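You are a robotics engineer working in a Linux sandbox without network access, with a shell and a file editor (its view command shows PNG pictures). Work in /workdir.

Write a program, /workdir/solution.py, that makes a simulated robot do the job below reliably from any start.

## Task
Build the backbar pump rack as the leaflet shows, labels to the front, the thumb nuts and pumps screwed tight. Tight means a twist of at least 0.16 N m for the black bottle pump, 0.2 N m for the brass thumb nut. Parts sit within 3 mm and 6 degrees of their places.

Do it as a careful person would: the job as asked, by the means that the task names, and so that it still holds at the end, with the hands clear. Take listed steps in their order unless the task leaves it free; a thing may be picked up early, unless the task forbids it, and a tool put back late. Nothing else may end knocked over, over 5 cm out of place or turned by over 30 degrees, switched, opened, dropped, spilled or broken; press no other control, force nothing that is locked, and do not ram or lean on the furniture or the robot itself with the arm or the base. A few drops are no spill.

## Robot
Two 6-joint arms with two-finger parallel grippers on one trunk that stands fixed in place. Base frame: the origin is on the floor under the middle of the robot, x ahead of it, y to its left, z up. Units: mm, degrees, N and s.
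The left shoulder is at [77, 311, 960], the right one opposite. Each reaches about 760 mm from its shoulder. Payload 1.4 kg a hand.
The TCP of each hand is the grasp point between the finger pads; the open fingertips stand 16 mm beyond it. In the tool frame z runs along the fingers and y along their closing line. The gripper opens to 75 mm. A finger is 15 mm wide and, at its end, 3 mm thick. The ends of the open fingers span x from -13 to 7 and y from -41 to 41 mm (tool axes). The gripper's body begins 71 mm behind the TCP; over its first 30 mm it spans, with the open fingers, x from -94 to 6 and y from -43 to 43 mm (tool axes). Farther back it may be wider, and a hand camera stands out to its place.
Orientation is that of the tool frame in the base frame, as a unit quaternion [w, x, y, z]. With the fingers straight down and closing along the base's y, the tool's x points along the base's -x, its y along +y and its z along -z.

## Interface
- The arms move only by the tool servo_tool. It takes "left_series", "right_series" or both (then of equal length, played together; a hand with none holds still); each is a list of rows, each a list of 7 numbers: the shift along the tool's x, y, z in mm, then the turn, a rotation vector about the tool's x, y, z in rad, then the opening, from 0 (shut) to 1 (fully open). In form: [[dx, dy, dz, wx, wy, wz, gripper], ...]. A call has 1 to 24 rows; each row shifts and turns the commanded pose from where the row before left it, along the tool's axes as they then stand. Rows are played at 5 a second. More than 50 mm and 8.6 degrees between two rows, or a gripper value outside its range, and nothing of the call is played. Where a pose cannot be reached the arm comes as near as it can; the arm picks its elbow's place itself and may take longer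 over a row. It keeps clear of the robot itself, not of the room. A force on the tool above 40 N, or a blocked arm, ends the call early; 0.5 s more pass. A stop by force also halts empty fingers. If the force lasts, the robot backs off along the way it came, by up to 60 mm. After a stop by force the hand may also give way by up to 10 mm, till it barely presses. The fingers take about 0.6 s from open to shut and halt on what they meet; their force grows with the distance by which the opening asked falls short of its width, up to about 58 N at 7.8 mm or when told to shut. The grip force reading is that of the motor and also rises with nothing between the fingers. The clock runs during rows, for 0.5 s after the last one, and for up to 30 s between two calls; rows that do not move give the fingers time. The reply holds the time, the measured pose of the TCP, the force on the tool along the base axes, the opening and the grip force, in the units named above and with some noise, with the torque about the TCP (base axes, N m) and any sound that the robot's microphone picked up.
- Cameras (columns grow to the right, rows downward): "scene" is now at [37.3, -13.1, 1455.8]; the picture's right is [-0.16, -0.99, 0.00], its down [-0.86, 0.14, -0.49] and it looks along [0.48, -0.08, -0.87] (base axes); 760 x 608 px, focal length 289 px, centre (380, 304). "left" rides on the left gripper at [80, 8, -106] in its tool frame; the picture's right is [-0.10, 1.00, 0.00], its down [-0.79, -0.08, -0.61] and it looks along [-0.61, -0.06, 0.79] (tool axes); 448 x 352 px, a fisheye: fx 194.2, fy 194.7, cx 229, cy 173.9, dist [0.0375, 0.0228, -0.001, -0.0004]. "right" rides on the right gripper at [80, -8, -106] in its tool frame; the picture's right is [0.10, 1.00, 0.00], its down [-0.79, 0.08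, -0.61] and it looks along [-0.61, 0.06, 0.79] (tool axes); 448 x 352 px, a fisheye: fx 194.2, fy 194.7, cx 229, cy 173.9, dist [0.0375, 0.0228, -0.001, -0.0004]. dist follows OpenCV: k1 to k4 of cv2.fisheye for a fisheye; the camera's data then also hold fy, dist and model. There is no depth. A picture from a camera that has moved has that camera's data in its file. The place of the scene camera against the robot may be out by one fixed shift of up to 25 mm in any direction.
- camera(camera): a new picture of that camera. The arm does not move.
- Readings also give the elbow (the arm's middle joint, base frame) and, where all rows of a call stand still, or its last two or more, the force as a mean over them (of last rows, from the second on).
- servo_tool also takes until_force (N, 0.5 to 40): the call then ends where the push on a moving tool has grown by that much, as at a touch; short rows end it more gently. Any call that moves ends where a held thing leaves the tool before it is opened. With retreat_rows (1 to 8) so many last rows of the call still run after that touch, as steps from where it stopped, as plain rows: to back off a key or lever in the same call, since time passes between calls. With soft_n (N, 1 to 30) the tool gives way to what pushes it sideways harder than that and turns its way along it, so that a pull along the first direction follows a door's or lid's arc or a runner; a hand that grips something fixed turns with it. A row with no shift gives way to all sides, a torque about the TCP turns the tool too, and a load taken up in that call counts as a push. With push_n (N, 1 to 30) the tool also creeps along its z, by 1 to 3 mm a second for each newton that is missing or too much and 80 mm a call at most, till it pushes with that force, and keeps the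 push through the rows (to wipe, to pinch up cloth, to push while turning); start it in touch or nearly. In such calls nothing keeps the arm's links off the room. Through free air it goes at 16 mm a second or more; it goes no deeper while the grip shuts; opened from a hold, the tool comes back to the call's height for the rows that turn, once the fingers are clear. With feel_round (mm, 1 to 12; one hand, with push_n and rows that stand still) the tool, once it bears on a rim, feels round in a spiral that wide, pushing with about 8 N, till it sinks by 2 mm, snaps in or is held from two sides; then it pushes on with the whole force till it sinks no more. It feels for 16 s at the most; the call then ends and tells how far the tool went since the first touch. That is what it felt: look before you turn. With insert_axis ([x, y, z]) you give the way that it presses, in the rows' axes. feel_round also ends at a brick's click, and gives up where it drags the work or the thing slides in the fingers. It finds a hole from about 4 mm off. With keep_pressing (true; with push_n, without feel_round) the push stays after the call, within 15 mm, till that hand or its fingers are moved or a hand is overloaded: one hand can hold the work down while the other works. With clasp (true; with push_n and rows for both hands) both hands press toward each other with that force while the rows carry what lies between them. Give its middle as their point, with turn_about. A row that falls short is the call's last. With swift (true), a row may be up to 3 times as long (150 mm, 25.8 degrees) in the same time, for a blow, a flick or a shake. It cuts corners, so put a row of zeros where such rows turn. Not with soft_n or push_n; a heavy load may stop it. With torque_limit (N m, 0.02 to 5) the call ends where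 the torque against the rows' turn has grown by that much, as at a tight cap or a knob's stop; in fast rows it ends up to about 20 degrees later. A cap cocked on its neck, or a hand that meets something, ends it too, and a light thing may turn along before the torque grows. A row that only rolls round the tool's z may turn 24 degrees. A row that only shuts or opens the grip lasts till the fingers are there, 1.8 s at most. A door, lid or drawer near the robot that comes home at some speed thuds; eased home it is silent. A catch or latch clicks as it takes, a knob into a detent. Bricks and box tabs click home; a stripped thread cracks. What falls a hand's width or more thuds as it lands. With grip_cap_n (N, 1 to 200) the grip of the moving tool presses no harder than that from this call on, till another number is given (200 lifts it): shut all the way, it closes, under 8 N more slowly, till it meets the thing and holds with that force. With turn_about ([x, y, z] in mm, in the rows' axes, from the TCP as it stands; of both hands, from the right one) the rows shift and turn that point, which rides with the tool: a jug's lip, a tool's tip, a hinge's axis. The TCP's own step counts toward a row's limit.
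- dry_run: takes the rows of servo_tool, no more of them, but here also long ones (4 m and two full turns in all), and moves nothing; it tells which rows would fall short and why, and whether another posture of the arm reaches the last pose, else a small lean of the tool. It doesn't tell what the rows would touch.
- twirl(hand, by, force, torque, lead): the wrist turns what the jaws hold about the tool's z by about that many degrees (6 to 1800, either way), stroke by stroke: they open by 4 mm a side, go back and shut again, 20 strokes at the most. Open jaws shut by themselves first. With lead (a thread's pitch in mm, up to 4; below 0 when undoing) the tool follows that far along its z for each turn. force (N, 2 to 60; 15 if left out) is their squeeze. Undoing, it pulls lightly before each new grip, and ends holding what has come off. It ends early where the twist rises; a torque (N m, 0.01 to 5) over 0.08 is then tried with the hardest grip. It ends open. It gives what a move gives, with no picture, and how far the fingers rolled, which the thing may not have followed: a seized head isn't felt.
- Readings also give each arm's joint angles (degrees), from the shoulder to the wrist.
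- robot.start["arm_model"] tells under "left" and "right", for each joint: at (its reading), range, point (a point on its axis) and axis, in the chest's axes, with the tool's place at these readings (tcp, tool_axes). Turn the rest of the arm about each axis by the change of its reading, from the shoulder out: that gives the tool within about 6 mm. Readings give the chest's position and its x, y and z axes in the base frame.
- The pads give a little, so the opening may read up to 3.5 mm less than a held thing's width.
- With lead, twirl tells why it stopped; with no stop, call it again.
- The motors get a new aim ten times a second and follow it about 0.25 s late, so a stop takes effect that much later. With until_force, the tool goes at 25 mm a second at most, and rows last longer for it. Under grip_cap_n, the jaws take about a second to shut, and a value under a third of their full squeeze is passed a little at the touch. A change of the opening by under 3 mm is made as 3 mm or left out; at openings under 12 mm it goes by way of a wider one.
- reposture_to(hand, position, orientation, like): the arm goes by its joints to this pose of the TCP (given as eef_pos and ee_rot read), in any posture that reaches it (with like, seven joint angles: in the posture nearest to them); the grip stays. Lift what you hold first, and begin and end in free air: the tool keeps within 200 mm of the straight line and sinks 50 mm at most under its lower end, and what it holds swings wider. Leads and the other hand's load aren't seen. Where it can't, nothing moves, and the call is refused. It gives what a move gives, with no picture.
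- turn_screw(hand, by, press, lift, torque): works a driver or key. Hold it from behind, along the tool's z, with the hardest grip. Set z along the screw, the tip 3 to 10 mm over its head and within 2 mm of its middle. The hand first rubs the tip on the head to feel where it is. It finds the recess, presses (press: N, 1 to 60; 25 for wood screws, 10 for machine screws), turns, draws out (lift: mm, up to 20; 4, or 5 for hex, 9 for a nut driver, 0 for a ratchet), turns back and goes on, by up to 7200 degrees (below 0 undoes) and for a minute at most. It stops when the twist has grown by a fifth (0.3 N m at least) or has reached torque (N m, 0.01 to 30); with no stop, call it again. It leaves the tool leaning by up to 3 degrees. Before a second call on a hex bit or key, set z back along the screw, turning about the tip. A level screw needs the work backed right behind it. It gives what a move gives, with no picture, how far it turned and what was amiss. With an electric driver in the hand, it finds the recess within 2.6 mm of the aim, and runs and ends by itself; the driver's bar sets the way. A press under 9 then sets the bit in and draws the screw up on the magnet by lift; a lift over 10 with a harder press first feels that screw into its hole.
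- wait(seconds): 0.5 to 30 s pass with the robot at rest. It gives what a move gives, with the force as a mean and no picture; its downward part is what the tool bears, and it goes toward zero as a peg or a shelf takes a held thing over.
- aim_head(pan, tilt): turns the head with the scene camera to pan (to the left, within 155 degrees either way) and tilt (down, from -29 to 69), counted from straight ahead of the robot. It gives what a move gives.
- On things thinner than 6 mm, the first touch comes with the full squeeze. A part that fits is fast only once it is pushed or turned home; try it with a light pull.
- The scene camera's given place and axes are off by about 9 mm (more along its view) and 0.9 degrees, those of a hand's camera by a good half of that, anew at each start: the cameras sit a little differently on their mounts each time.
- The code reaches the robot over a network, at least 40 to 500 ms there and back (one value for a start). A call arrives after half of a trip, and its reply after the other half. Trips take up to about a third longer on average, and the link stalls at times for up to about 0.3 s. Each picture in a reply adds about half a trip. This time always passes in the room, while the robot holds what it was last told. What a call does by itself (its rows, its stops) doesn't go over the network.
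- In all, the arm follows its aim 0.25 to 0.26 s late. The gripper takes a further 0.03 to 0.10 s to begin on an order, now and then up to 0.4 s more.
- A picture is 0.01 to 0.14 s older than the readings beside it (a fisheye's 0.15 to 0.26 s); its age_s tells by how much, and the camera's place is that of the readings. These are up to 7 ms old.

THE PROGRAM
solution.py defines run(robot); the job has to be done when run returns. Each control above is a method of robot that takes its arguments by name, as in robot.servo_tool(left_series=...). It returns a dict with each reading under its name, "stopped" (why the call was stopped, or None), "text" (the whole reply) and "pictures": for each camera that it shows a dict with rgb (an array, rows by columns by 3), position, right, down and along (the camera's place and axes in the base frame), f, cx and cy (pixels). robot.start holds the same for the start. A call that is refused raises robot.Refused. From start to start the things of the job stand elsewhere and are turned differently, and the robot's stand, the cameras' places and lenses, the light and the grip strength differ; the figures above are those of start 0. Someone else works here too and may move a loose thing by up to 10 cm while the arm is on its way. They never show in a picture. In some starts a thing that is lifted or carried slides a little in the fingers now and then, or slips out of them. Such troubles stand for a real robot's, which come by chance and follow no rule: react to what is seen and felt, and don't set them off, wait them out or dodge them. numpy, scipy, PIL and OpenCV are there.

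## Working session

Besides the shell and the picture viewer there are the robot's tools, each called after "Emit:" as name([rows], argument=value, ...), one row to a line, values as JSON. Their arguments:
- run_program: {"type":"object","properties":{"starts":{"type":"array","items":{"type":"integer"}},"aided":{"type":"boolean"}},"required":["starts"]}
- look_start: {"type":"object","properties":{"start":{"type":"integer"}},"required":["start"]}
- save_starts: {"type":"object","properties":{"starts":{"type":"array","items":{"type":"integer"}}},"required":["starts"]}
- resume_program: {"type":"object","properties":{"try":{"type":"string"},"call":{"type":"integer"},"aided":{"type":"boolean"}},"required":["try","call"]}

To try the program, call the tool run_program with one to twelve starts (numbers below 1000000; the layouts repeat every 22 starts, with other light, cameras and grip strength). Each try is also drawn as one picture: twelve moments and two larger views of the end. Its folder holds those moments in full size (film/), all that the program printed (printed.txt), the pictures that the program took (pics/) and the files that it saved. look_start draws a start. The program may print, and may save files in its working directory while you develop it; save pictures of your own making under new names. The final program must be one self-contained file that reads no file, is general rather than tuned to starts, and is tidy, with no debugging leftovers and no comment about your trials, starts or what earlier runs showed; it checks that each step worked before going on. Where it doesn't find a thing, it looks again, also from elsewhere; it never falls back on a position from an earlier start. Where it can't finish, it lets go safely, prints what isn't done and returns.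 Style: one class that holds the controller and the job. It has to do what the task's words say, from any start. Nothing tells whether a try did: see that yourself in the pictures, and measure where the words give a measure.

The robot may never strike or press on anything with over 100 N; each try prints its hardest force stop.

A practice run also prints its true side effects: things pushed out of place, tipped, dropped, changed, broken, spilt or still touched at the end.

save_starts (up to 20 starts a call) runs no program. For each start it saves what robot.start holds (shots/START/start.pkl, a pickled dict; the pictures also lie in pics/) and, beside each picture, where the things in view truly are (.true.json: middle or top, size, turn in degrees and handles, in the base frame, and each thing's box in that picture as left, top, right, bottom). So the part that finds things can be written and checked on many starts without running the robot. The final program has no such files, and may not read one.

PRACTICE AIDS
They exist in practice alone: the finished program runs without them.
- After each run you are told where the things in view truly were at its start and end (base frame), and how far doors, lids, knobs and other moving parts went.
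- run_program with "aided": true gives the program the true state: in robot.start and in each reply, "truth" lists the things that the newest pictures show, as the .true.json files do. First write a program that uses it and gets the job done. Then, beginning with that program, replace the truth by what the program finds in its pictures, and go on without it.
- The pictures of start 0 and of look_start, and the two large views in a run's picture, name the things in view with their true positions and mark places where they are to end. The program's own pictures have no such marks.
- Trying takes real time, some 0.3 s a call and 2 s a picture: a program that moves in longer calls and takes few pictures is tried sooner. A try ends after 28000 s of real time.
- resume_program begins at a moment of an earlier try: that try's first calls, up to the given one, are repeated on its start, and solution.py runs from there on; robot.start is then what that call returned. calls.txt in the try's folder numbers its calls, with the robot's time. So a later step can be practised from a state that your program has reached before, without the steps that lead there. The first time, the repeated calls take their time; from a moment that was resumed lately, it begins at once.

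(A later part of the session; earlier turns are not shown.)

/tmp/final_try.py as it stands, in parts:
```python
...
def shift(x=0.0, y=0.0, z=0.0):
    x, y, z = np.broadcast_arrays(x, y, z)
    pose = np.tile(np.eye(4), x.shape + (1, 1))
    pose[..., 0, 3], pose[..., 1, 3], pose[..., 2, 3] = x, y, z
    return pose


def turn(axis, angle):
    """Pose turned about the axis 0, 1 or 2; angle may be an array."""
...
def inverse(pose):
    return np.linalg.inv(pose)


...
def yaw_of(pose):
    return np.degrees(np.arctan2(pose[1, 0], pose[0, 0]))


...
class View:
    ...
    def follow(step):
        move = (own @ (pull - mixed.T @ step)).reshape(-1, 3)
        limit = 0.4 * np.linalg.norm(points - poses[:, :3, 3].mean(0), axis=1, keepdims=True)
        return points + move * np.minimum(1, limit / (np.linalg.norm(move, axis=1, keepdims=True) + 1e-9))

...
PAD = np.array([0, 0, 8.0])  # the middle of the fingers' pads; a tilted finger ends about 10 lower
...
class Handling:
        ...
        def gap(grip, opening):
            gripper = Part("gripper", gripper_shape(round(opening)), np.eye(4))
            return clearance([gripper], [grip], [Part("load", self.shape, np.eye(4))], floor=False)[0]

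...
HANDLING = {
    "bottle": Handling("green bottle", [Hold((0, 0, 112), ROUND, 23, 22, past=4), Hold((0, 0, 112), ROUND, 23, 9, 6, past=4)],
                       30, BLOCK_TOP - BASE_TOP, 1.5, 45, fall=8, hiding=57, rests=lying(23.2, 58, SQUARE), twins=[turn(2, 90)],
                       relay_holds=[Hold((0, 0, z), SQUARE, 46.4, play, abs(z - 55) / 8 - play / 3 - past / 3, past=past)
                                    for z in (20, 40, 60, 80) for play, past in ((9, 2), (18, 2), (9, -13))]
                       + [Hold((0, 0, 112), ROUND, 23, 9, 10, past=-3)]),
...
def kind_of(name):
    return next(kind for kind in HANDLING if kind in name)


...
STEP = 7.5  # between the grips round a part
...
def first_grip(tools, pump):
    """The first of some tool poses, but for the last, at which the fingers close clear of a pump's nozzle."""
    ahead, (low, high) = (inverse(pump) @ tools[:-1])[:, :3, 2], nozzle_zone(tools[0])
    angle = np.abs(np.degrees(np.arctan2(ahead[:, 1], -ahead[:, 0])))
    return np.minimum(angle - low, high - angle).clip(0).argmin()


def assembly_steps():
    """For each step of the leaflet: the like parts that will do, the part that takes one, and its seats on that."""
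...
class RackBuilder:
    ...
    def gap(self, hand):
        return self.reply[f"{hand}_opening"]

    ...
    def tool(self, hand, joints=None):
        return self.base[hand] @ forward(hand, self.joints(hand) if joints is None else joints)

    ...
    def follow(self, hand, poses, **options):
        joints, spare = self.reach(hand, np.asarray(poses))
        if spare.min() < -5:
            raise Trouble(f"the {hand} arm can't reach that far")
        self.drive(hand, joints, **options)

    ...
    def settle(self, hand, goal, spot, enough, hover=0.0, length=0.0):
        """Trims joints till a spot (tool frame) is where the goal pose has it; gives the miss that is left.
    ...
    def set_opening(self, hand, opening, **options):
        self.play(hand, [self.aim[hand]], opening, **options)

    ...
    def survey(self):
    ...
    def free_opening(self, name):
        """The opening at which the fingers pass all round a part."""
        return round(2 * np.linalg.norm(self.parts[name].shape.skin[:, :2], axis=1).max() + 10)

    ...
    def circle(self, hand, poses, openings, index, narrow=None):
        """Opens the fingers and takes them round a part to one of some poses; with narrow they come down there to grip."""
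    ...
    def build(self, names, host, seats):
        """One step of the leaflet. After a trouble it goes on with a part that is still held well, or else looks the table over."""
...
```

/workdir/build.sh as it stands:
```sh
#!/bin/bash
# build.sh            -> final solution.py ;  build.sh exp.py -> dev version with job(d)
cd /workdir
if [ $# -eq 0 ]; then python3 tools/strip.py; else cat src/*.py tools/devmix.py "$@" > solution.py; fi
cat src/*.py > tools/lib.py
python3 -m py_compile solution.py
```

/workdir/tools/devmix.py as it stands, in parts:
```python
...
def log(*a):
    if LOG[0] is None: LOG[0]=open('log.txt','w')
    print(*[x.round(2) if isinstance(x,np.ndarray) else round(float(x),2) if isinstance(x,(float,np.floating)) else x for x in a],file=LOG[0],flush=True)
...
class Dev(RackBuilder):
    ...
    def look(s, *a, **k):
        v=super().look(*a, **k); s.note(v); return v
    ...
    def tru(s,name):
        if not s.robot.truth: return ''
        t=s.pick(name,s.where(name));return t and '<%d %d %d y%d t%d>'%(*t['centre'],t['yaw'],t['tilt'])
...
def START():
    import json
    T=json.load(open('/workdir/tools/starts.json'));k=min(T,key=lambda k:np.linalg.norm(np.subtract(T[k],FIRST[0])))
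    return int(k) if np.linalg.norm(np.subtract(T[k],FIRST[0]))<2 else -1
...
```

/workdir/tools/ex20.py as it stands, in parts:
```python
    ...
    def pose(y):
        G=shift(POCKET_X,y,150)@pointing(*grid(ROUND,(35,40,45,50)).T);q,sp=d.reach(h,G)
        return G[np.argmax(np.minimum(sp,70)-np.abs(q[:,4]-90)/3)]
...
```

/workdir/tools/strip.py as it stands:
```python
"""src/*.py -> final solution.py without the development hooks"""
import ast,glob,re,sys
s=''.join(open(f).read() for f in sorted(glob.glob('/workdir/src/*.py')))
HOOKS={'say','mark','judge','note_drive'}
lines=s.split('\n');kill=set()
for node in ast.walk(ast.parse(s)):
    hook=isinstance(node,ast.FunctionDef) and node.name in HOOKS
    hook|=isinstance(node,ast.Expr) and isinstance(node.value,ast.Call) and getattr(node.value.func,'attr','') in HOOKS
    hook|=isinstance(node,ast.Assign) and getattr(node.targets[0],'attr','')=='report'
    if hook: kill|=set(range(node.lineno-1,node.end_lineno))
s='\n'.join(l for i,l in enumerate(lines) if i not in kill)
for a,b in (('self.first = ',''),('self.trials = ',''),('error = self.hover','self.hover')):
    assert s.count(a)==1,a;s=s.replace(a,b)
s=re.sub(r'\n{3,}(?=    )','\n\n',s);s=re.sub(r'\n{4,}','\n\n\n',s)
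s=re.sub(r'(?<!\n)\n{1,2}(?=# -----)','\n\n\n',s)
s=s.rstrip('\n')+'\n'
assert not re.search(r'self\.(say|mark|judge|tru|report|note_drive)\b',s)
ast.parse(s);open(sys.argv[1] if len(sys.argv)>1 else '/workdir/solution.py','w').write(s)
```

```bash
cd /workdir; python3 tools/strip.py /tmp/final_try.py; wc /tmp/final_try.py; sed -n 1,355p /tmp/final_try.py
```

```text
  2434  16346 135652 /tmp/final_try.py
"""Builds the backbar pump rack with two soft arms.

The arms are calibrated from their own cameras, every part is located by fitting
its shape to the pictures, and every step is looked at again before the next.
Lengths are in mm and angles in degrees.
"""
import collections
import contextlib
import copy
import functools
import itertools

import cv2
import numpy as np
from scipy import ndimage, sparse
from scipy.spatial import ConvexHull
from scipy.spatial.transform import Rotation


# ------------------------------------------------------------------ poses

X, Y, Z = np.eye(3)


def unit(v):
    v = np.asarray(v, float)
    return v / (np.linalg.norm(v, axis=-1, keepdims=True) + 1e-12)


def wrap(angle, period=360):
    return (angle + period / 2) % period - period / 2


def grid(*axes):
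    return np.array(list(itertools.product(*map(np.atleast_1d, axes))), float)


def shift(x=0.0, y=0.0, z=0.0):
    x, y, z = np.broadcast_arrays(x, y, z)
    pose = np.tile(np.eye(4), x.shape + (1, 1))
    pose[..., 0, 3], pose[..., 1, 3], pose[..., 2, 3] = x, y, z
    return pose


def turn(axis, angle):
    """Pose turned about the axis 0, 1 or 2; angle may be an array."""
    angle = np.radians(angle)
    pose = np.tile(np.eye(4), np.shape(angle) + (1, 1))
    i, j = (axis + 1) % 3, (axis + 2) % 3
    pose[..., i, i] = pose[..., j, j] = np.cos(angle)
    pose[..., j, i], pose[..., i, j] = np.sin(angle), -np.sin(angle)
    return pose


def flat_pose(x, y, z, yaw=0.0):
    return shift(x, y, z) @ turn(2, yaw)


def inverse(pose):
    return np.linalg.inv(pose)


def apply(pose, points):
    return np.asarray(points, float) @ np.swapaxes(pose[..., :3, :3], -1, -2) + (
        pose[..., None, :3, 3] if np.ndim(points) > 1 else pose[..., :3, 3])


def from_twist(twist):
    pose = shift(*twist[:3])
    pose[:3, :3] = Rotation.from_rotvec(twist[3:], degrees=True).as_matrix()
    return pose


def to_twist(pose):
    return np.r_[pose[:3, 3], Rotation.from_matrix(pose[:3, :3]).as_rotvec(degrees=True)]


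def yaw_of(pose):
    return np.degrees(np.arctan2(pose[1, 0], pose[0, 0]))


def lean_of(pose):
    return np.degrees(np.arccos(np.clip(pose[2, 2], -1, 1)))


def upright(pose):
    return pose[..., 2, 2] > 0.9


def between(start, end, step, swing):
    """Poses along the straight way from start to end, without start."""
    twist = to_twist(inverse(start) @ end)
    count = int(np.ceil(max(np.linalg.norm(twist[:3]) / step, np.linalg.norm(twist[3:]) / swing, 1e-6)))
    return np.array([start @ from_twist(twist * (i + 1) / count) for i in range(count)])


def pointing(azimuth, tilt):
    """Tool with a level closing line, its fingers tilted from straight down toward azimuth."""
    return turn(2, azimuth) @ turn(1, 180 - np.asarray(tilt, float))


# ------------------------------------------------------------------ arms

SIDE = {"left": 1, "right": -1}
JOINT_MIN = np.array([-148.0, -88, 2, -88, 2, -118])
JOINT_MAX = np.array([66.0, 118, 175, 88, 178, 118])  # the first keeps the arm off the robot's chest
UPPER_ARM, FOREARM, WRIST, FLANGE = 264.0, (245.0, 60.0), 74.0, (166.3, -44.0)
FRICTION = np.array([(-0.27, -1.0, -0.75, -0.5, -0.5, -0.4),  # how far a joint trails its command, going back
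                     (0.27, 0.78, 0.3, 0.55, 0.5, 0.42)])  # and forth
SCATTER = np.array([0.08, 0.14, 0.3, 0.17, 0.13, 0.13])  # how far from its aim it comes to rest
RUN_UP = np.array([0.4, 0.9, 0.9, 0.9, 0.9, 0.9])  # the way that it needs to end one move like another
OPEN = 75.0
BACKLASH = np.array([0.13, 0.06, 0.03, 0.03, 0.08, 0.05])
FLEX = np.array([0.0, 0.045, 0.1, 0.4, 0.5, 0.3])  # degrees per N m
ERROR_SPREAD = np.r_[0.8, 0.4, 0.5, 2, 2, 3.5,  # the joints' zeros
                     0.6, 0.6, 0.6, 0.35, 0.35, 0.35,  # the camera's seat
                     7, 4, 4, 0.3, 0.6, 0.1]  # the shoulder's seat


def shoulder(hand):
    return np.array([60.0, 300.0 * SIDE[hand], 960.0])


def links(hand, joints):
    """Frames of the six joints and of the tool."""
    side, q = SIDE[hand], np.moveaxis(np.asarray(joints, float), -1, 0)
    steps = (shift(*shoulder(hand)) @ turn(2, -side * q[0]),
             shift(20) @ turn(1, q[1]),
             shift(z=UPPER_ARM) @ turn(1, q[2] - 90),
             shift(FOREARM[0], 0, FOREARM[1]) @ turn(1, q[3]),
             shift(WRIST) @ turn(2, side * (q[4] - 90)),
             turn(0, -side * q[5]),
             shift(FLANGE[0], 0, FLANGE[1]) @ turn(1, 90))
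    return list(itertools.accumulate(steps, np.matmul))


def forward(hand, joints):
    return links(hand, joints)[-1]


def solve_arm(hand, pose):
    """Joint angles for tool poses, and what is to spare of reach and joint ranges."""
    side, fore = SIDE[hand], np.hypot(*FOREARM)
    wrist = pose[..., :3, 3] - FLANGE[0] * pose[..., :3, 2] + FLANGE[1] * pose[..., :3, 0] - shoulder(hand)
    azimuth = np.degrees(np.arctan2(wrist[..., 1], wrist[..., 0]))
    local = turn(2, -azimuth) @ pose
    pitch = wrap(np.degrees(np.arctan2(-local[..., 2, 2], local[..., 0, 2])) - 90) + 90
    yaw = np.degrees(np.arcsin(np.clip(local[..., 1, 2], -1, 1)))
    out = np.hypot(wrist[..., 0], wrist[..., 1]) - 20 - WRIST * np.cos(np.radians(pitch))
    up = wrist[..., 2] + WRIST * np.sin(np.radians(pitch))
    span = np.hypot(out, up)

    def corner(a, b, c):
        return np.degrees(np.arccos(np.clip((a * a + b * b - c * c) / (2 * a * b), -1, 1)))

    lift = np.degrees(np.arctan2(out, up)) - corner(UPPER_ARM, span, fore)
    elbow = 180 - corner(UPPER_ARM, fore, span) + np.degrees(np.arctan2(FOREARM[1], FOREARM[0]))
    rest = turn(2, -yaw) @ turn(1, -pitch) @ local
    roll = -side * np.degrees(np.arctan2(rest[..., 2, 1], rest[..., 1, 1]))
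    joints = np.stack([-side * azimuth, lift, elbow, pitch - lift - elbow + 90, 90 + side * yaw, roll], -1)
    in_range = np.minimum(joints - JOINT_MIN, JOINT_MAX - joints).min(-1)
    return joints, np.minimum(UPPER_ARM + fore - span, 2 * in_range)


def jacobian(hand, joints, point):
    """Shift of a point that rides with the tool, and the tool's turn, per degree of each joint."""
    side, frames = SIDE[hand], links(hand, joints)
    axes = np.array([f[:3, :3] @ a for f, a in zip(frames, (-side * Z, Y, Y, Y, side * Z, -side * X))])
    arms = point - np.array([f[:3, 3] for f in frames[:6]])
    return np.r_[np.radians(np.cross(axes, arms).T), axes.T]


def best_steps(slope, miss):
    """The steps of those joints that, for all their scatter, should leave least of a miss."""
    options = []
    for chosen in itertools.product((0, 1), repeat=6):
        used = slope * chosen
        steps = np.linalg.solve(used.T @ used + 0.03 * np.eye(6), used.T @ miss)
        options.append((miss @ (miss - used @ steps) + np.sum((0.6 * SCATTER * used) ** 2) + 0.02 * sum(chosen), steps))
    return min(options, key=lambda option: option[0])[1]


def sag(hand, joints):
    """How far the links bend under their own weight, joint by joint."""
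    frames = links(hand, joints)
    masses = ((1.15, frames[2][:3, 3], 2), (0.9, frames[3][:3, 3], 3), (0.9, apply(frames[6], [-40, 0, -120]), 6))
    torque = sum(-9.81e-3 * kg * np.degrees(jacobian(hand, joints, at)[2]) * (np.arange(6) < carried_by)
                 for kg, at, carried_by in masses)
    return FLEX * torque


# ------------------------------------------------------------------ cameras

class View:
    """A picture with its lens and the pose of its camera."""

    def __init__(self, picture, hand=None):
        self.rgb, self.hand = np.ascontiguousarray(picture["rgb"], np.uint8), hand
        self.focal = np.array([picture["f"], picture.get("fy", picture["f"])])
        self.centre = np.array([picture["cx"], picture["cy"]])
        self.fisheye = picture.get("dist")
        left, _, right = np.linalg.svd(np.array([picture["right"], picture["down"], picture["along"]], float).T)
        self.pose = shift(*picture["position"])
        self.pose[:3, :3] = left @ right
        self.joints = self.opening = self.mount = None

    @property
    def blind(self):
        """The solids of the camera's own gripper."""
        if self.mount is None:
            return np.zeros((0, 10, 4))
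        return Part("gripper", gripper_shape(round(self.opening)), self.pose @ inverse(self.mount)).planes(1.2)

    def tint(self, gains):
        self.rgb = np.rint(self.rgb * gains).clip(0, 255).astype(np.uint8)

    def _stretch(self, angle):
        return 1 + sum(k * angle ** (2 * i + 2) for i, k in enumerate(self.fisheye))

    def lens(self, points):
        """Pixels of points given in the camera's frame."""
        if self.fisheye is None:
            scale = 1 / np.maximum(points[..., 2], 1e-3)
        else:
            radius = np.hypot(points[..., 0], points[..., 1]) + 1e-9
            angle = np.arctan2(radius, points[..., 2])
            scale = angle * self._stretch(np.minimum(angle, 1.6)) / radius
        return points[..., :2] * scale[..., None] * self.focal + self.centre

    def project(self, points):
        return self.lens((np.asarray(points, float) - self.pose[:3, 3]) @ self.pose[:3, :3])

    def bearings(self, pixels):
        """Unit rays through pixels, in the camera's frame."""
        plane = (np.asarray(pixels, float) - self.centre) / self.focal
        radius = np.linalg.norm(plane, axis=-1, keepdims=True) + 1e-9
        angle = np.arctan(radius)
        if self.fisheye is not None:
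            for _ in range(10):
                angle = radius / self._stretch(angle)
        return np.concatenate([plane * np.sin(angle) / radius, np.cos(angle)], -1)

    def on_level(self, pixels, height):
        rays = self.bearings(pixels) @ self.pose[:3, :3].T
        return self.pose[:3, 3] + rays * (height - self.pose[2, 3]) / np.minimum(rays[..., 2:], -1e-3)

    def inside(self, pixels, border=3):
        height, width = self.rgb.shape[:2]
        ok = np.all((pixels >= border) & (pixels <= [width - 1 - border, height - 1 - border]), -1)
        if self.fisheye is not None:
            ok &= np.linalg.norm(pixels - self.centre, axis=-1) < LENS_CIRCLE - border
        return ok

    def open_sight(self, known=()):
        """1 where the picture shows the room, 0 where it shows known parts, the camera's own gripper or nothing."""
        height, width = self.rgb.shape[:2]
        pixels = np.stack(np.meshgrid(np.arange(2, width, 4), np.arange(2, height, 4)), -1).reshape(-1, 2)
        clear = self.inside(pixels) & ~hidden(apply(self.pose, 500 * self.bearings(pixels)), self.pose[:3, 3], self.blind)
        clear = cv2.resize(clear.reshape(height // 4, -1).astype(np.float32), (width, height), interpolation=cv2.INTER_NEAREST)
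        for part in known:
            for points in part.shape.wires:
                local = apply(inverse(self.pose) @ part.pose, points)
                if local[:, 2].min() > 0:
                    cv2.fillConvexPoly(clear, cv2.convexHull(np.rint(self.lens(local).clip(-2000, 2000)).astype(np.int32)), 0)
        return clear


LENS_CIRCLE = 226


def find_features(view, mask):
    sift = cv2.SIFT_create(1200, contrastThreshold=0.015, enable_precise_upscale=True)
    points, codes = sift.detectAndCompute(cv2.cvtColor(view.rgb, cv2.COLOR_RGB2GRAY), mask.astype(np.uint8))
    if codes is None:
        return np.zeros((0, 2)), np.zeros((0, 128), np.float32)
    pixels = np.array([p.pt for p in points])
    first = np.unique(pixels.round(2), axis=0, return_index=True)[1]
    return pixels[first], np.sqrt(codes[first] / codes[first].sum(1, keepdims=True))


def match_features(first, second):
    """Index pairs of features that are each other's clear best."""
    if min(len(first), len(second)) < 2:
        return np.zeros((0, 2), int)
    gap = np.sqrt(np.maximum(2 - 2 * first @ second.T, 0))
    best, two = gap.argmin(1), np.partition(gap, 1, axis=1)
    clear = (two[:, 0] < 0.78 * two[:, 1]) & (gap.argmin(0)[best] == np.arange(len(best)))
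    return np.c_[np.flatnonzero(clear), best[clear]]


def landmarks(views, pixels, matches, tolerance):
    """Chains matches into points in space; gives the points and rows of view, point, pixel."""
    first = np.r_[0, np.cumsum([len(p) for p in pixels])]
    owner = np.repeat(np.arange(len(views)), np.diff(first))
    rays = np.concatenate([v.bearings(p) @ v.pose[:3, :3].T for v, p in zip(views, pixels)])
    eyes = np.array([v.pose[:3, 3] for v in views])[owner]
    a, b = np.concatenate([m + first[[i, j]] for (i, j), m in matches.items()]).T
    meet = np.abs(np.sum(unit(np.cross(eyes[b] - eyes[a], rays[a])) * rays[b], 1)) < tolerance
    graph = sparse.coo_matrix((np.ones(meet.sum()), (a[meet], b[meet])), (len(rays),) * 2)
    count, chain = sparse.csgraph.connected_components(graph, directed=False)
    across = np.eye(3) - rays[:, :, None] * rays[:, None]
    normal, pull = np.tile(1e-9 * np.eye(3), (count, 1, 1)), np.zeros((count, 3, 1))
    np.add.at(normal, chain, across)
    np.add.at(pull, chain, across @ eyes[:, :, None])
    points = np.linalg.solve(normal, pull)[..., 0]
    depth = np.sum((points[chain] - eyes) * rays, 1)
    miss = np.linalg.norm(np.cross(points[chain] - eyes, rays), axis=1)
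    size = np.bincount(chain)
    good = size >= 3
    good &= np.bincount(np.unique(np.c_[chain, owner], axis=0)[:, 0]) == size
    good[chain[(depth < 60) | (depth > 8000) | (miss > 1.2 * tolerance * depth)]] = False
    used = good[chain]
    return points[good], owner[used], (np.cumsum(good) - 1)[chain[used]], np.concatenate(pixels)[used]


def reduce_bundle(views, points, seen_in, seen_point, seen_at):
    """Normal equations for steps of the cameras, and a function that lets the points follow them."""
    poses = np.array([v.pose for v in views])[seen_in]
    local = np.einsum("nji,nj->ni", poses[:, :3, :3], points[seen_point] - poses[:, :3, 3])
    nudged = local[:, None] + np.r_[np.zeros((1, 3)), 0.01 * np.eye(3)]
    pixels = np.zeros((len(local), 4, 2))
    for i, view in enumerate(views):
        pixels[seen_in == i] = view.lens(nudged[seen_in == i])
    miss = seen_at - pixels[:, 0]
    error = np.linalg.norm(miss, axis=1)
    weight = 1 / (0.35 * np.hypot(1, error / max(0.4, 2 * np.median(error))))
    slope = (pixels[:, 1:] - pixels[:, :1]).transpose(0, 2, 1) / 0.01 * weight[:, None, None]
    miss = (miss * weight[:, None]).ravel()

    def blocks(values, column, columns):
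        size = (2 * len(values), values.shape[2] * columns)
        return sparse.bsr_matrix((values, column, np.arange(len(values) + 1)), size).tocsr()

    by_camera = blocks(np.concatenate([-slope, np.radians(np.cross(slope, local[:, None]))], 2), seen_in, len(views))
    slope = slope @ poses[:, :3, :3].transpose(0, 2, 1)
    by_point = blocks(slope, seen_point, len(points))
    own = np.zeros((len(points), 3, 3))
    np.add.at(own, seen_point, slope.transpose(0, 2, 1) @ slope)
    own += 1e-5 * np.trace(own, axis1=1, axis2=2)[:, None, None] * np.eye(3)
    own = sparse.bsr_matrix((np.linalg.inv(own), np.arange(len(points)), np.arange(len(points) + 1))).tocsr()
    mixed, pull = by_camera.T @ by_point, by_point.T @ miss

    def follow(step):
        move = (own @ (pull - mixed.T @ step)).reshape(-1, 3)
        limit = 0.4 * np.linalg.norm(points - poses[:, :3, 3].mean(0), axis=1, keepdims=True)
        return points + move * np.minimum(1, limit / (np.linalg.norm(move, axis=1, keepdims=True) + 1e-9))

    normal = (by_camera.T @ by_camera - mixed @ own @ mixed.T).toarray()
    return normal, by_camera.T @ miss - mixed @ (own @ pull), follow


# ------------------------------------------------------------------ shapes

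PRINTED = -1e-6  # in place of a radius: the edge of something printed on its first face
```

```bash
cd /workdir
cat > tools/ex43.py <<'EOF'
CAP=900
class Capped(BaseException): pass
_play=Dev.play
def play(d,*a,**k):
    if d.robot.t>CAP: raise Capped()
    return _play(d,*a,**k)
Dev.play=play
_mark=Dev.mark
def mark(d,label,/,**k):
    _mark(d,label,**k)
    if not label.endswith('tight'): return
    name,hand,grips=label[:-6],k['hand'],k['grips'];part=d.parts[name];how=HANDLING[kind_of(name)]
    axis=shift(*part.pose[:3,3]);poses=axis@grips
    first=2+first_grip(poses[2:],part.pose) if how.tail else len(poses)//2
    op=np.full(len(poses),float(d.free_opening(name)))
    d.circle(hand,poses,op,first,how.widths[0]+12);d.settle(hand,poses[first],PAD,2.5);d.set_opening(hand,0,grip_cap_n=how.force)
    d.look(hand);zero=d.tool(hand);log('UNDO',name,'gripped',d.gap(hand),d.tru(name))
    for limit in ((.16,.22,.3,.45) if how.tail else (.2,.26,.32,.45)):
        stop=None
        try: d.follow(hand,axis@turn(2,.6*np.arange(1,25))@inverse(axis)@d.tool(hand),free=False,torque_limit=limit)
        except Stopped as s: stop=str(s)[:75]
        tq=d.robot.calls[-3 if stop else -1][3][hand+'_wrist_torque'][2]
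        d.look(hand);log('UNDO',name,'limit',limit,'tool',yaw_of(d.tool(hand)@inverse(zero)),'tq',tq,d.tru(name),stop)
        if not stop: break
    d.circle(hand,poses,op,first)
Dev.mark=mark
def job(d):
    try:
        d.survey();S=assembly_steps()
        for k in (0,1,2,3)+((4,) if START()%3==0 else (6,8)):
            log('=== STEP',k);d.build(*S[k])
    except Capped: log('CAPPED')
    except Trouble as t: log('FAILED',t)
EOF
./build.sh tools/ex43.py; grep -n "def START" -A3 tools/devmix.py
```

```text
88:def START():
89-    import json
90-    T=json.load(open('/workdir/tools/starts.json'));k=min(T,key=lambda k:np.linalg.norm(np.subtract(T[k],FIRST[0])))
91-    return int(k) if np.linalg.norm(np.subtract(T[k],FIRST[0]))<2 else -1
```

Emit:
run_program(starts=[69,78,79,83,73,67], aided=true)

```text
start 69: the program ran to its end; ended at 901 s after 534 calls; force stops 0; side effects: rack pump is still touched; picture: runs/043_start69/film.png
truly, at the start (base frame, mm): purple backbar bottle middle [731.0, 281.0, 801.0], turned -17.0 degrees; purple name tag middle [378.0, 24.0, 763.0], turned -71.0 degrees; orange backbar bottle middle [348.0, 343.0, 801.0], turned -158.0 degrees; orange name tag middle [401.0, -44.0, 763.0], turned -71.0 degrees; green backbar bottle middle [653.0, 270.0, 801.0], turned -155.0 degrees; green name tag middle [355.0, 92.0, 763.0], turned -71.0 degrees; white keeper plate middle [502.0, -180.0, 756.0], turned -5.0 degrees; black drip pan middle [515.0, -383.0, 748.0], turned 177.0 degrees; steel drip grate middle [550.0, -306.0, 752.0], turned -2.0 degrees; black bottle pump middle [429.0, 298.0, 816.0], turned -90.0 degrees; black bottle pump middle [504.0, 298.0, 816.0], turned -90.0 degrees; black bottle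 pump middle [579.0, 298.0, 816.0], turned -90.0 degrees; brass thumb nut middle [349.0, -248.0, 746.0], turned 33.0 degrees; brass thumb nut middle [377.0, -360.0, 746.0], turned -100.0 degrees; wooden tag holder middle [378.0, 24.0, 748.0], turned -71.0 degrees; small yellow t-shirt middle [488.0, 608.0, 770.0], its own corners (two of the hem, then the upper outer ends) [[472.0, 643.0, 748.0], [470.0, 616.0, 741.0], [402.0, 551.0, 741.0], [588.0, 637.0, 741.0]], the middle of its top edge [513.0, 566.0, 741.0], 21% lying open
truly, at the end (base frame, mm): purple backbar bottle middle [567.0, 87.0, 809.0], turned -89.0 degrees; purple name tag middle [378.0, 24.0, 763.0], turned -71.0 degrees; orange backbar bottle middle [567.0, 15.0, 809.0], turned 90.0 degrees; orange name tag middle [401.0, -44.0, 763.0], turned -71.0 degrees; green backbar bottle middle [565.0, -57.0, 810.0], turned 90.0 degrees; green name tag middle [355.0, 92.0, 763.0], turned -71.0 degrees; white keeper plate middle [566.0, 14.0, 850.0], turned 90.0 degrees; black drip pan middle [515.0, -383.0, 748.0], turned 177.0 degrees; steel drip grate middle [550.0, -306.0, 752.0], turned -2.0 degrees; black bottle pump middle [553.0, -56.0, 952.0], turned -87.0 degrees; brass thumb nut middle [349.0, -248.0, 746.0], turned 33.0 degrees; brass thumb nut middle [377.0, -360.0, 746.0], turned -100.0 degrees; steel pump rack middle [524.0, 15.0, 801.0], turned -90.0 degrees; leaflet middle [771.0, -8.0, 873.0], turned -90.0 degrees; wooden plate rest middle [502.0, -180.0, 747.0], turned -95.0 degrees; wooden tag holder middle [378.0, 24.0, 748.0], turned -71.0 degrees

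start 78: the program ran to its end; ended at 901 s after 502 calls; force stops 0; side effects: rack pump is still touched; picture: runs/043_start78/film.png
truly, at the start (base frame, mm): purple backbar bottle middle [662.0, 368.0, 801.0], turned 113.0 degrees; purple name tag middle [346.0, 48.0, 763.0], turned -89.0 degrees; orange backbar bottle middle [304.0, 422.0, 801.0], turned 61.0 degrees; orange name tag middle [347.0, -24.0, 763.0], turned -89.0 degrees; green backbar bottle middle [347.0, 213.0, 801.0], turned 163.0 degrees; green name tag middle [345.0, 120.0, 763.0], turned -89.0 degrees; white keeper plate middle [467.0, -127.0, 756.0], turned -7.0 degrees; black drip pan middle [509.0, -344.0, 748.0], turned -6.0 degrees; steel drip grate middle [507.0, -252.0, 752.0], turned -6.0 degrees; black bottle pump middle [379.0, 348.0, 816.0], turned -90.0 degrees; black bottle pump middle [454.0, 348.0, 816.0], turned -90.0 degrees; black bottle pump middle [529.0, 348.0, 816.0], turned -90.0 degrees; brass thumb nut middle [292.0, -115.0, 746.0], turned 21.0 degrees; brass thumb nut middle [344.0, -269.0, 746.0], turned -55.0 degrees; small yellow t-shirt middle [438.0, 658.0, 770.0], its own corners (two of the hem, then the upper outer ends) [[422.0, 693.0, 748.0], [420.0, 666.0, 741.0], [352.0, 601.0, 741.0], [538.0, 687.0, 741.0]], the middle of its top edge [463.0, 616.0, 741.0], 21% lying open; wooden plate rest middle [467.0, -127.0, 747.0], turned -97.0 degrees
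truly, at the end (base frame, mm): purple backbar bottle middle [517.0, 137.0, 821.0], turned 92.0 degrees; purple name tag middle [346.0, 48.0, 763.0], turned -89.0 degrees; orange backbar bottle middle [516.0, 65.0, 809.0], turned -90.0 degrees; orange name tag middle [347.0, -24.0, 763.0], turned -89.0 degrees; green backbar bottle middle [516.0, -6.0, 809.0], turned 90.0 degrees; green name tag middle [345.0, 120.0, 763.0], turned -89.0 degrees; white keeper plate middle [517.0, 64.0, 857.0], turned 90.0 degrees; black drip pan middle [509.0, -344.0, 748.0], turned -6.0 degrees; steel drip grate middle [507.0, -252.0, 752.0], turned -6.0 degrees; black bottle pump middle [511.0, 137.0, 851.0], turned -87.0 degrees; black bottle pump middle [510.0, -8.0, 831.0], turned -76.0 degrees; black bottle pump middle [529.0, 348.0, 816.0], turned -90.0 degrees; brass thumb nut middle [292.0, -115.0, 746.0], turned 21.0 degrees; brass thumb nut middle [344.0, -269.0, 746.0], turned -55.0 degrees; steel pump rack middle [474.0, 65.0, 801.0], turned -90.0 degrees; leaflet middle [724.0, 63.0, 873.0], turned -91.0 degrees

start 79: the program ran to its end; ended at 901 s after 455 calls; force stops 0; side effects: none; picture: runs/043_start79/film.png
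truly, at the start (base frame, mm): purple backbar bottle middle [581.0, 200.0, 801.0], turned -176.0 degrees; purple name tag middle [378.0, 48.0, 763.0], turned -81.0 degrees; orange backbar bottle middle [753.0, 249.0, 801.0], turned -90.0 degrees; orange name tag middle [389.0, -23.0, 763.0], turned -81.0 degrees; green backbar bottle middle [356.0, 267.0, 801.0], turned 14.0 degrees; green name tag middle [366.0, 119.0, 763.0], turned -81.0 degrees; white keeper plate middle [511.0, -185.0, 756.0], turned 2.0 degrees; black drip pan middle [549.0, -311.0, 748.0], turned -170.0 degrees; steel drip grate middle [559.0, -389.0, 752.0], turned -180.0 degrees; black bottle pump middle [429.0, 298.0, 816.0], turned -90.0 degrees; black bottle pump middle [504.0, 298.0, 816.0], turned -90.0 degrees; black bottle pump middle [579.0, 298.0, 816.0], turned -90.0 degrees; brass thumb nut middle [345.0, -233.0, 746.0], turned 2.0 degrees; brass thumb nut middle [399.0, -274.0, 746.0], turned -88.0 degrees; wooden tag holder middle [378.0, 48.0, 748.0], turned -81.0 degrees; wooden plate rest middle [511.0, -185.0, 747.0], turned -88.0 degrees
truly, at the end (base frame, mm): purple backbar bottle middle [568.0, 87.0, 809.0], turned 90.0 degrees; purple name tag middle [378.0, 48.0, 763.0], turned -81.0 degrees; orange backbar bottle middle [567.0, 15.0, 809.0], turned -90.0 degrees; orange name tag middle [389.0, -23.0, 763.0], turned -81.0 degrees; green backbar bottle middle [567.0, -57.0, 809.0], turned -91.0 degrees; green name tag middle [366.0, 119.0, 763.0], turned -81.0 degrees; white keeper plate middle [567.0, 15.0, 850.0], turned 90.0 degrees; black drip pan middle [549.0, -311.0, 748.0], turned -170.0 degrees; steel drip grate middle [559.0, -389.0, 752.0], turned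 -180.0 degrees; black bottle pump middle [565.0, -63.0, 831.0], turned -18.0 degrees; black bottle pump middle [504.0, 298.0, 816.0], turned -90.0 degrees; black bottle pump middle [579.0, 298.0, 816.0], turned -90.0 degrees; brass thumb nut middle [345.0, -233.0, 746.0], turned 2.0 degrees; brass thumb nut middle [399.0, -274.0, 746.0], turned -88.0 degrees; steel pump rack middle [524.0, 15.0, 801.0], turned -90.0 degrees; wooden plate rest middle [511.0, -185.0, 747.0], turned -88.0 degrees

start 83: the program ran to its end; ended at 900 s after 486 calls; force stops 0; side effects: rack pump is still touched; picture: runs/043_start83/film.png
truly, at the start (base frame, mm): purple backbar bottle middle [583.0, 177.0, 801.0], turned -85.0 degrees; purple name tag middle [386.0, 25.0, 763.0], turned -96.0 degrees; orange backbar bottle middle [663.0, 290.0, 801.0], turned -178.0 degrees; orange name tag middle [378.0, -46.0, 763.0], turned -96.0 degrees; green backbar bottle middle [355.0, 264.0, 801.0], turned -76.0 degrees; green name tag middle [394.0, 97.0, 763.0], turned -96.0 degrees; white keeper plate middle [509.0, -238.0, 756.0], turned 1.0 degrees; black drip pan middle [530.0, -303.0, 748.0], turned 0.0 degrees; steel drip grate middle [547.0, -389.0, 752.0], turned -15.0 degrees; black bottle pump middle [429.0, 248.0, 816.0], turned -90.0 degrees; black bottle pump middle [504.0, 248.0, 816.0], turned -90.0 degrees; black bottle pump middle [579.0, 248.0, 816.0], turned -90.0 degrees; brass thumb nut middle [369.0, -180.0, 746.0], turned -119.0 degrees; brass thumb nut middle [419.0, -388.0, 746.0], turned -94.0 degrees; wooden tag holder middle [386.0, 25.0, 748.0], turned -96.0 degrees; small yellow t-shirt middle [488.0, 558.0, 770.0], its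 own corners (two of the hem, then the upper outer ends) [[472.0, 593.0, 748.0], [470.0, 566.0, 741.0], [402.0, 501.0, 741.0], [588.0, 587.0, 741.0]], the middle of its top edge [513.0, 516.0, 741.0], 21% lying open
truly, at the end (base frame, mm): purple backbar bottle middle [566.0, 37.0, 810.0], turned -90.0 degrees; purple name tag middle [386.0, 25.0, 763.0], turned -96.0 degrees; orange backbar bottle middle [567.0, -35.0, 809.0], turned 90.0 degrees; orange name tag middle [378.0, -46.0, 763.0], turned -96.0 degrees; green backbar bottle middle [566.0, -106.0, 809.0], turned -90.0 degrees; green name tag middle [394.0, 97.0, 763.0], turned -96.0 degrees; white keeper plate middle [568.0, -36.0, 850.0], turned 90.0 degrees; black drip pan middle [530.0, -303.0, 748.0], turned 0.0 degrees; steel drip grate middle [547.0, -389.0, 752.0], turned -15.0 degrees; black bottle pump middle [560.0, -108.0, 831.0], turned -77.0 degrees; black bottle pump middle [556.0, 40.0, 852.0], turned -85.0 degrees; black bottle pump middle [579.0, 248.0, 816.0], turned -90.0 degrees; brass thumb nut middle [369.0, -180.0, 746.0], turned -119.0 degrees; brass thumb nut middle [419.0, -388.0, 746.0], turned -94.0 degrees; steel pump rack middle [524.0, -35.0, 801.0], turned -90.0 degrees; leaflet middle [765.0, -13.0, 873.0], turned -90.0 degrees

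start 73: the program ran to its end; ended at 901 s after 486 calls; force stops 0; side effects: rack pump is still touched; picture: runs/043_start73/film.png
truly, at the start (base frame, mm): purple backbar bottle middle [512.0, 245.0, 801.0], turned -6.0 degrees; purple name tag middle [433.0, 49.0, 763.0], turned -103.0 degrees; orange backbar bottle middle [740.0, 381.0, 801.0], turned -129.0 degrees; orange name tag middle [417.0, -21.0, 763.0], turned -103.0 degrees; green backbar bottle middle [411.0, 222.0, 801.0], turned -129.0 degrees; green name tag middle [449.0, 119.0, 763.0], turned -103.0 degrees; white keeper plate middle [531.0, -126.0, 756.0], turned -5.0 degrees; black drip pan middle [575.0, -200.0, 748.0], turned 2.0 degrees; steel drip grate middle [591.0, -307.0, 752.0], turned 20.0 degrees; black bottle pump middle [479.0, 348.0, 816.0], turned -90.0 degrees; black bottle pump middle [554.0, 348.0, 816.0], turned -90.0 degrees; black bottle pump middle [629.0, 348.0, 816.0], turned -90.0 degrees; brass thumb nut middle [436.0, -187.0, 746.0], turned -97.0 degrees; brass thumb nut middle [429.0, -301.0, 746.0], turned -80.0 degrees; small yellow t-shirt middle [538.0, 658.0, 770.0], its own corners (two of the hem, then the upper outer ends) [[522.0, 693.0, 748.0], [520.0, 666.0, 741.0], [452.0, 601.0, 741.0], [638.0, 687.0, 741.0]], the middle of its top edge [563.0, 616.0, 741.0], 21% lying open
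truly, at the end (base frame, mm): purple backbar bottle middle [618.0, 137.0, 809.0], turned -90.0 degrees; purple name tag middle [433.0, 49.0, 763.0], turned -103.0 degrees; orange backbar bottle middle [617.0, 65.0, 809.0], turned -90.0 degrees; orange name tag middle [417.0, -21.0, 763.0], turned -103.0 degrees; green backbar bottle middle [617.0, -6.0, 809.0], turned -90.0 degrees; green name tag middle [449.0, 119.0, 763.0], turned -103.0 degrees; white keeper plate middle [618.0, 65.0, 850.0], turned -90.0 degrees; black drip pan middle [575.0, -200.0, 748.0], turned 2.0 degrees; steel drip grate middle [591.0, -307.0, 752.0], turned 20.0 degrees; black bottle pump middle [611.0, -8.0, 831.0], turned -75.0 degrees; black bottle pump middle [616.0, 138.0, 857.0], turned -90.0 degrees; black bottle pump middle [629.0, 348.0, 816.0], turned -90.0 degrees; brass thumb nut middle [436.0, -187.0, 746.0], turned -97.0 degrees; brass thumb nut middle [429.0, -301.0, 746.0], turned -80.0 degrees; steel pump rack middle [574.0, 65.0, 801.0], turned -90.0 degrees; leaflet middle [806.0, 77.0, 873.0], turned -89.0 degrees

start 67: the program ran to its end; ended at 901 s after 440 calls; force stops 0; side effects: rack pump is still touched; picture: runs/043_start67/film.png
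truly, at the start (base frame, mm): purple backbar bottle middle [544.0, 145.0, 801.0], turned -5.0 degrees; purple name tag middle [352.0, 23.0, 763.0], turned -97.0 degrees; orange backbar bottle middle [641.0, 284.0, 801.0], turned -100.0 degrees; orange name tag middle [343.0, -48.0, 763.0], turned -97.0 degrees; green backbar bottle middle [446.0, 326.0, 801.0], turned -152.0 degrees; green name tag middle [360.0, 95.0, 763.0], turned -97.0 degrees; white keeper plate middle [421.0, -215.0, 756.0], turned -2.0 degrees; black drip pan middle [566.0, -313.0, 748.0], turned 2.0 degrees; steel drip grate middle [507.0, -420.0, 752.0], turned -7.0 degrees; black bottle pump middle [379.0, 248.0, 816.0], turned -90.0 degrees; black bottle pump middle [454.0, 248.0, 816.0], turned -90.0 degrees; black bottle pump middle [529.0, 248.0, 816.0], turned -90.0 degrees; brass thumb nut middle [301.0, -325.0, 746.0], turned -99.0 degrees; brass thumb nut middle [356.0, -314.0, 746.0], turned -72.0 degrees; wooden plate rest middle [421.0, -215.0, 747.0], turned -92.0 degrees; small yellow t-shirt middle [438.0, 558.0, 770.0], its own corners (two of the hem, then the upper outer ends) [[422.0, 593.0, 748.0], [420.0, 566.0, 741.0], [352.0, 501.0, 741.0], [538.0, 587.0, 741.0]], the middle of its top edge [463.0, 516.0, 741.0], 21% lying open
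truly, at the end (base frame, mm): purple backbar bottle middle [517.0, 37.0, 809.0], turned -91.0 degrees; purple name tag middle [352.0, 23.0, 763.0], turned -97.0 degrees; orange backbar bottle middle [517.0, -35.0, 809.0], turned -90.0 degrees; orange name tag middle [343.0, -48.0, 763.0], turned -97.0 degrees; green backbar bottle middle [517.0, -107.0, 809.0], turned 91.0 degrees; green name tag middle [360.0, 95.0, 763.0], turned -97.0 degrees; white keeper plate middle [517.0, -35.0, 850.0], turned 90.0 degrees; black drip pan middle [566.0, -313.0, 748.0], turned 2.0 degrees; steel drip grate middle [507.0, -420.0, 752.0], turned -7.0 degrees; black bottle pump middle [514.0, 36.0, 920.0], turned -91.0 degrees; black bottle pump middle [454.0, 248.0, 816.0], turned -90.0 degrees; black bottle pump middle [511.0, -108.0, 831.0], turned -76.0 degrees; brass thumb nut middle [301.0, -325.0, 746.0], turned -99.0 degrees; brass thumb nut middle [356.0, -314.0, 746.0], turned -72.0 degrees; steel pump rack middle [474.0, -35.0, 801.0], turned -90.0 degrees; leaflet middle [717.0, 2.0, 873.0], turned -88.0 degrees
```

```bash
cd /workdir; for r in runs/043_start*; do echo "== $r"; grep -E "UNDO|TROUBLE|FAILED| nozzle " $r/log.txt | cut -c1-150 | head -14; done
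```

```text
== runs/043_start67
396 811 nozzle 6.67 -4.0 7.39 2.63 <511 -107 830 y-91 t0>
405 825 nozzle 1.64 0.0 12.64 12.64 <511 -107 830 y-89 t0>
UNDO pump 1 gripped 30.8 <511 -107 830 y-89 t0>
UNDO pump 1 limit 0.16 tool 0.22 tq -0.02 <511 -107 831 y-89 t0> the right arm stopped in row 3 (right hand): the torque grew by the amount 
UNDO pump 1 limit 0.22 tool 0.57 tq -0.05 <512 -108 831 y-89 t1> the right arm stopped in row 4 (right hand): the torque grew by the amount 
UNDO pump 1 limit 0.3 tool 13.88 tq -0.29 <513 -109 831 y-76 t1> None
== runs/043_start69
533 896 TROUBLE the pump 3 doesn't go in
== runs/043_start73
270 534 nozzle 0.28 0.0 24.55 24.55 <611 -7 830 y-92 t0>
279 547 nozzle -0.41 0.0 17.51 17.51 <612 -7 831 y-92 t0>
UNDO pump 3 gripped 30.4 <612 -7 831 y-92 t0>
UNDO pump 3 limit 0.16 tool 1.82 tq -0.02 <611 -7 831 y-90 t0> the right arm stopped in row 6 (right hand): the torque grew by the amount 
UNDO pump 3 limit 0.22 tool 4.63 tq -0.09 <611 -8 831 y-87 t0> the right arm stopped in row 8 (right hand): the torque grew by the amount 
UNDO pump 3 limit 0.3 tool 18.26 tq -0.21 <612 -9 831 y-73 t1> None
== runs/043_start78
250 497 nozzle 7.02 -4.0 13.54 11.82 <512 -7 831 y-88 t0>
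259 507 nozzle 0.81 16.0 13.37 10.87 <511 -7 831 y-88 t0>
268 520 nozzle -2.67 4.0 17.52 13.29 <510 -7 830 y-91 t0>
UNDO pump 1 gripped 30.8 <511 -7 831 y-90 t0>
UNDO pump 1 limit 0.16 tool 0.6 tq -0.06 <511 -7 831 y-89 t0> the right arm stopped in row 4 (right hand): the torque grew by the amount 
UNDO pump 1 limit 0.22 tool 2.08 tq -0.04 <512 -7 831 y-88 t0> the right arm stopped in row 7 (right hand): the torque grew by the amount 
UNDO pump 1 limit 0.3 tool 15.54 tq -0.26 <512 -9 831 y-75 t1> None
== runs/043_start79
== runs/043_start83
258 520 nozzle 7.88 -4.0 17.38 6.45 <561 -107 831 y-87 t0>
267 531 nozzle 5.02 -4.0 15.85 7.15 <561 -107 830 y-90 t0>
UNDO pump 3 gripped 30.5 <561 -107 831 y-90 t0>
UNDO pump 3 limit 0.16 tool 0.51 tq 0.0 <561 -107 831 y-89 t0> the right arm stopped in row 3 (right hand): the torque grew by the amount 
UNDO pump 3 limit 0.22 tool 0.81 tq -0.01 <561 -108 831 y-89 t0> the right arm stopped in row 4 (right hand): the torque grew by the amount 
UNDO pump 3 limit 0.3 tool 14.15 tq -0.34 <561 -109 831 y-76 t1> None
```

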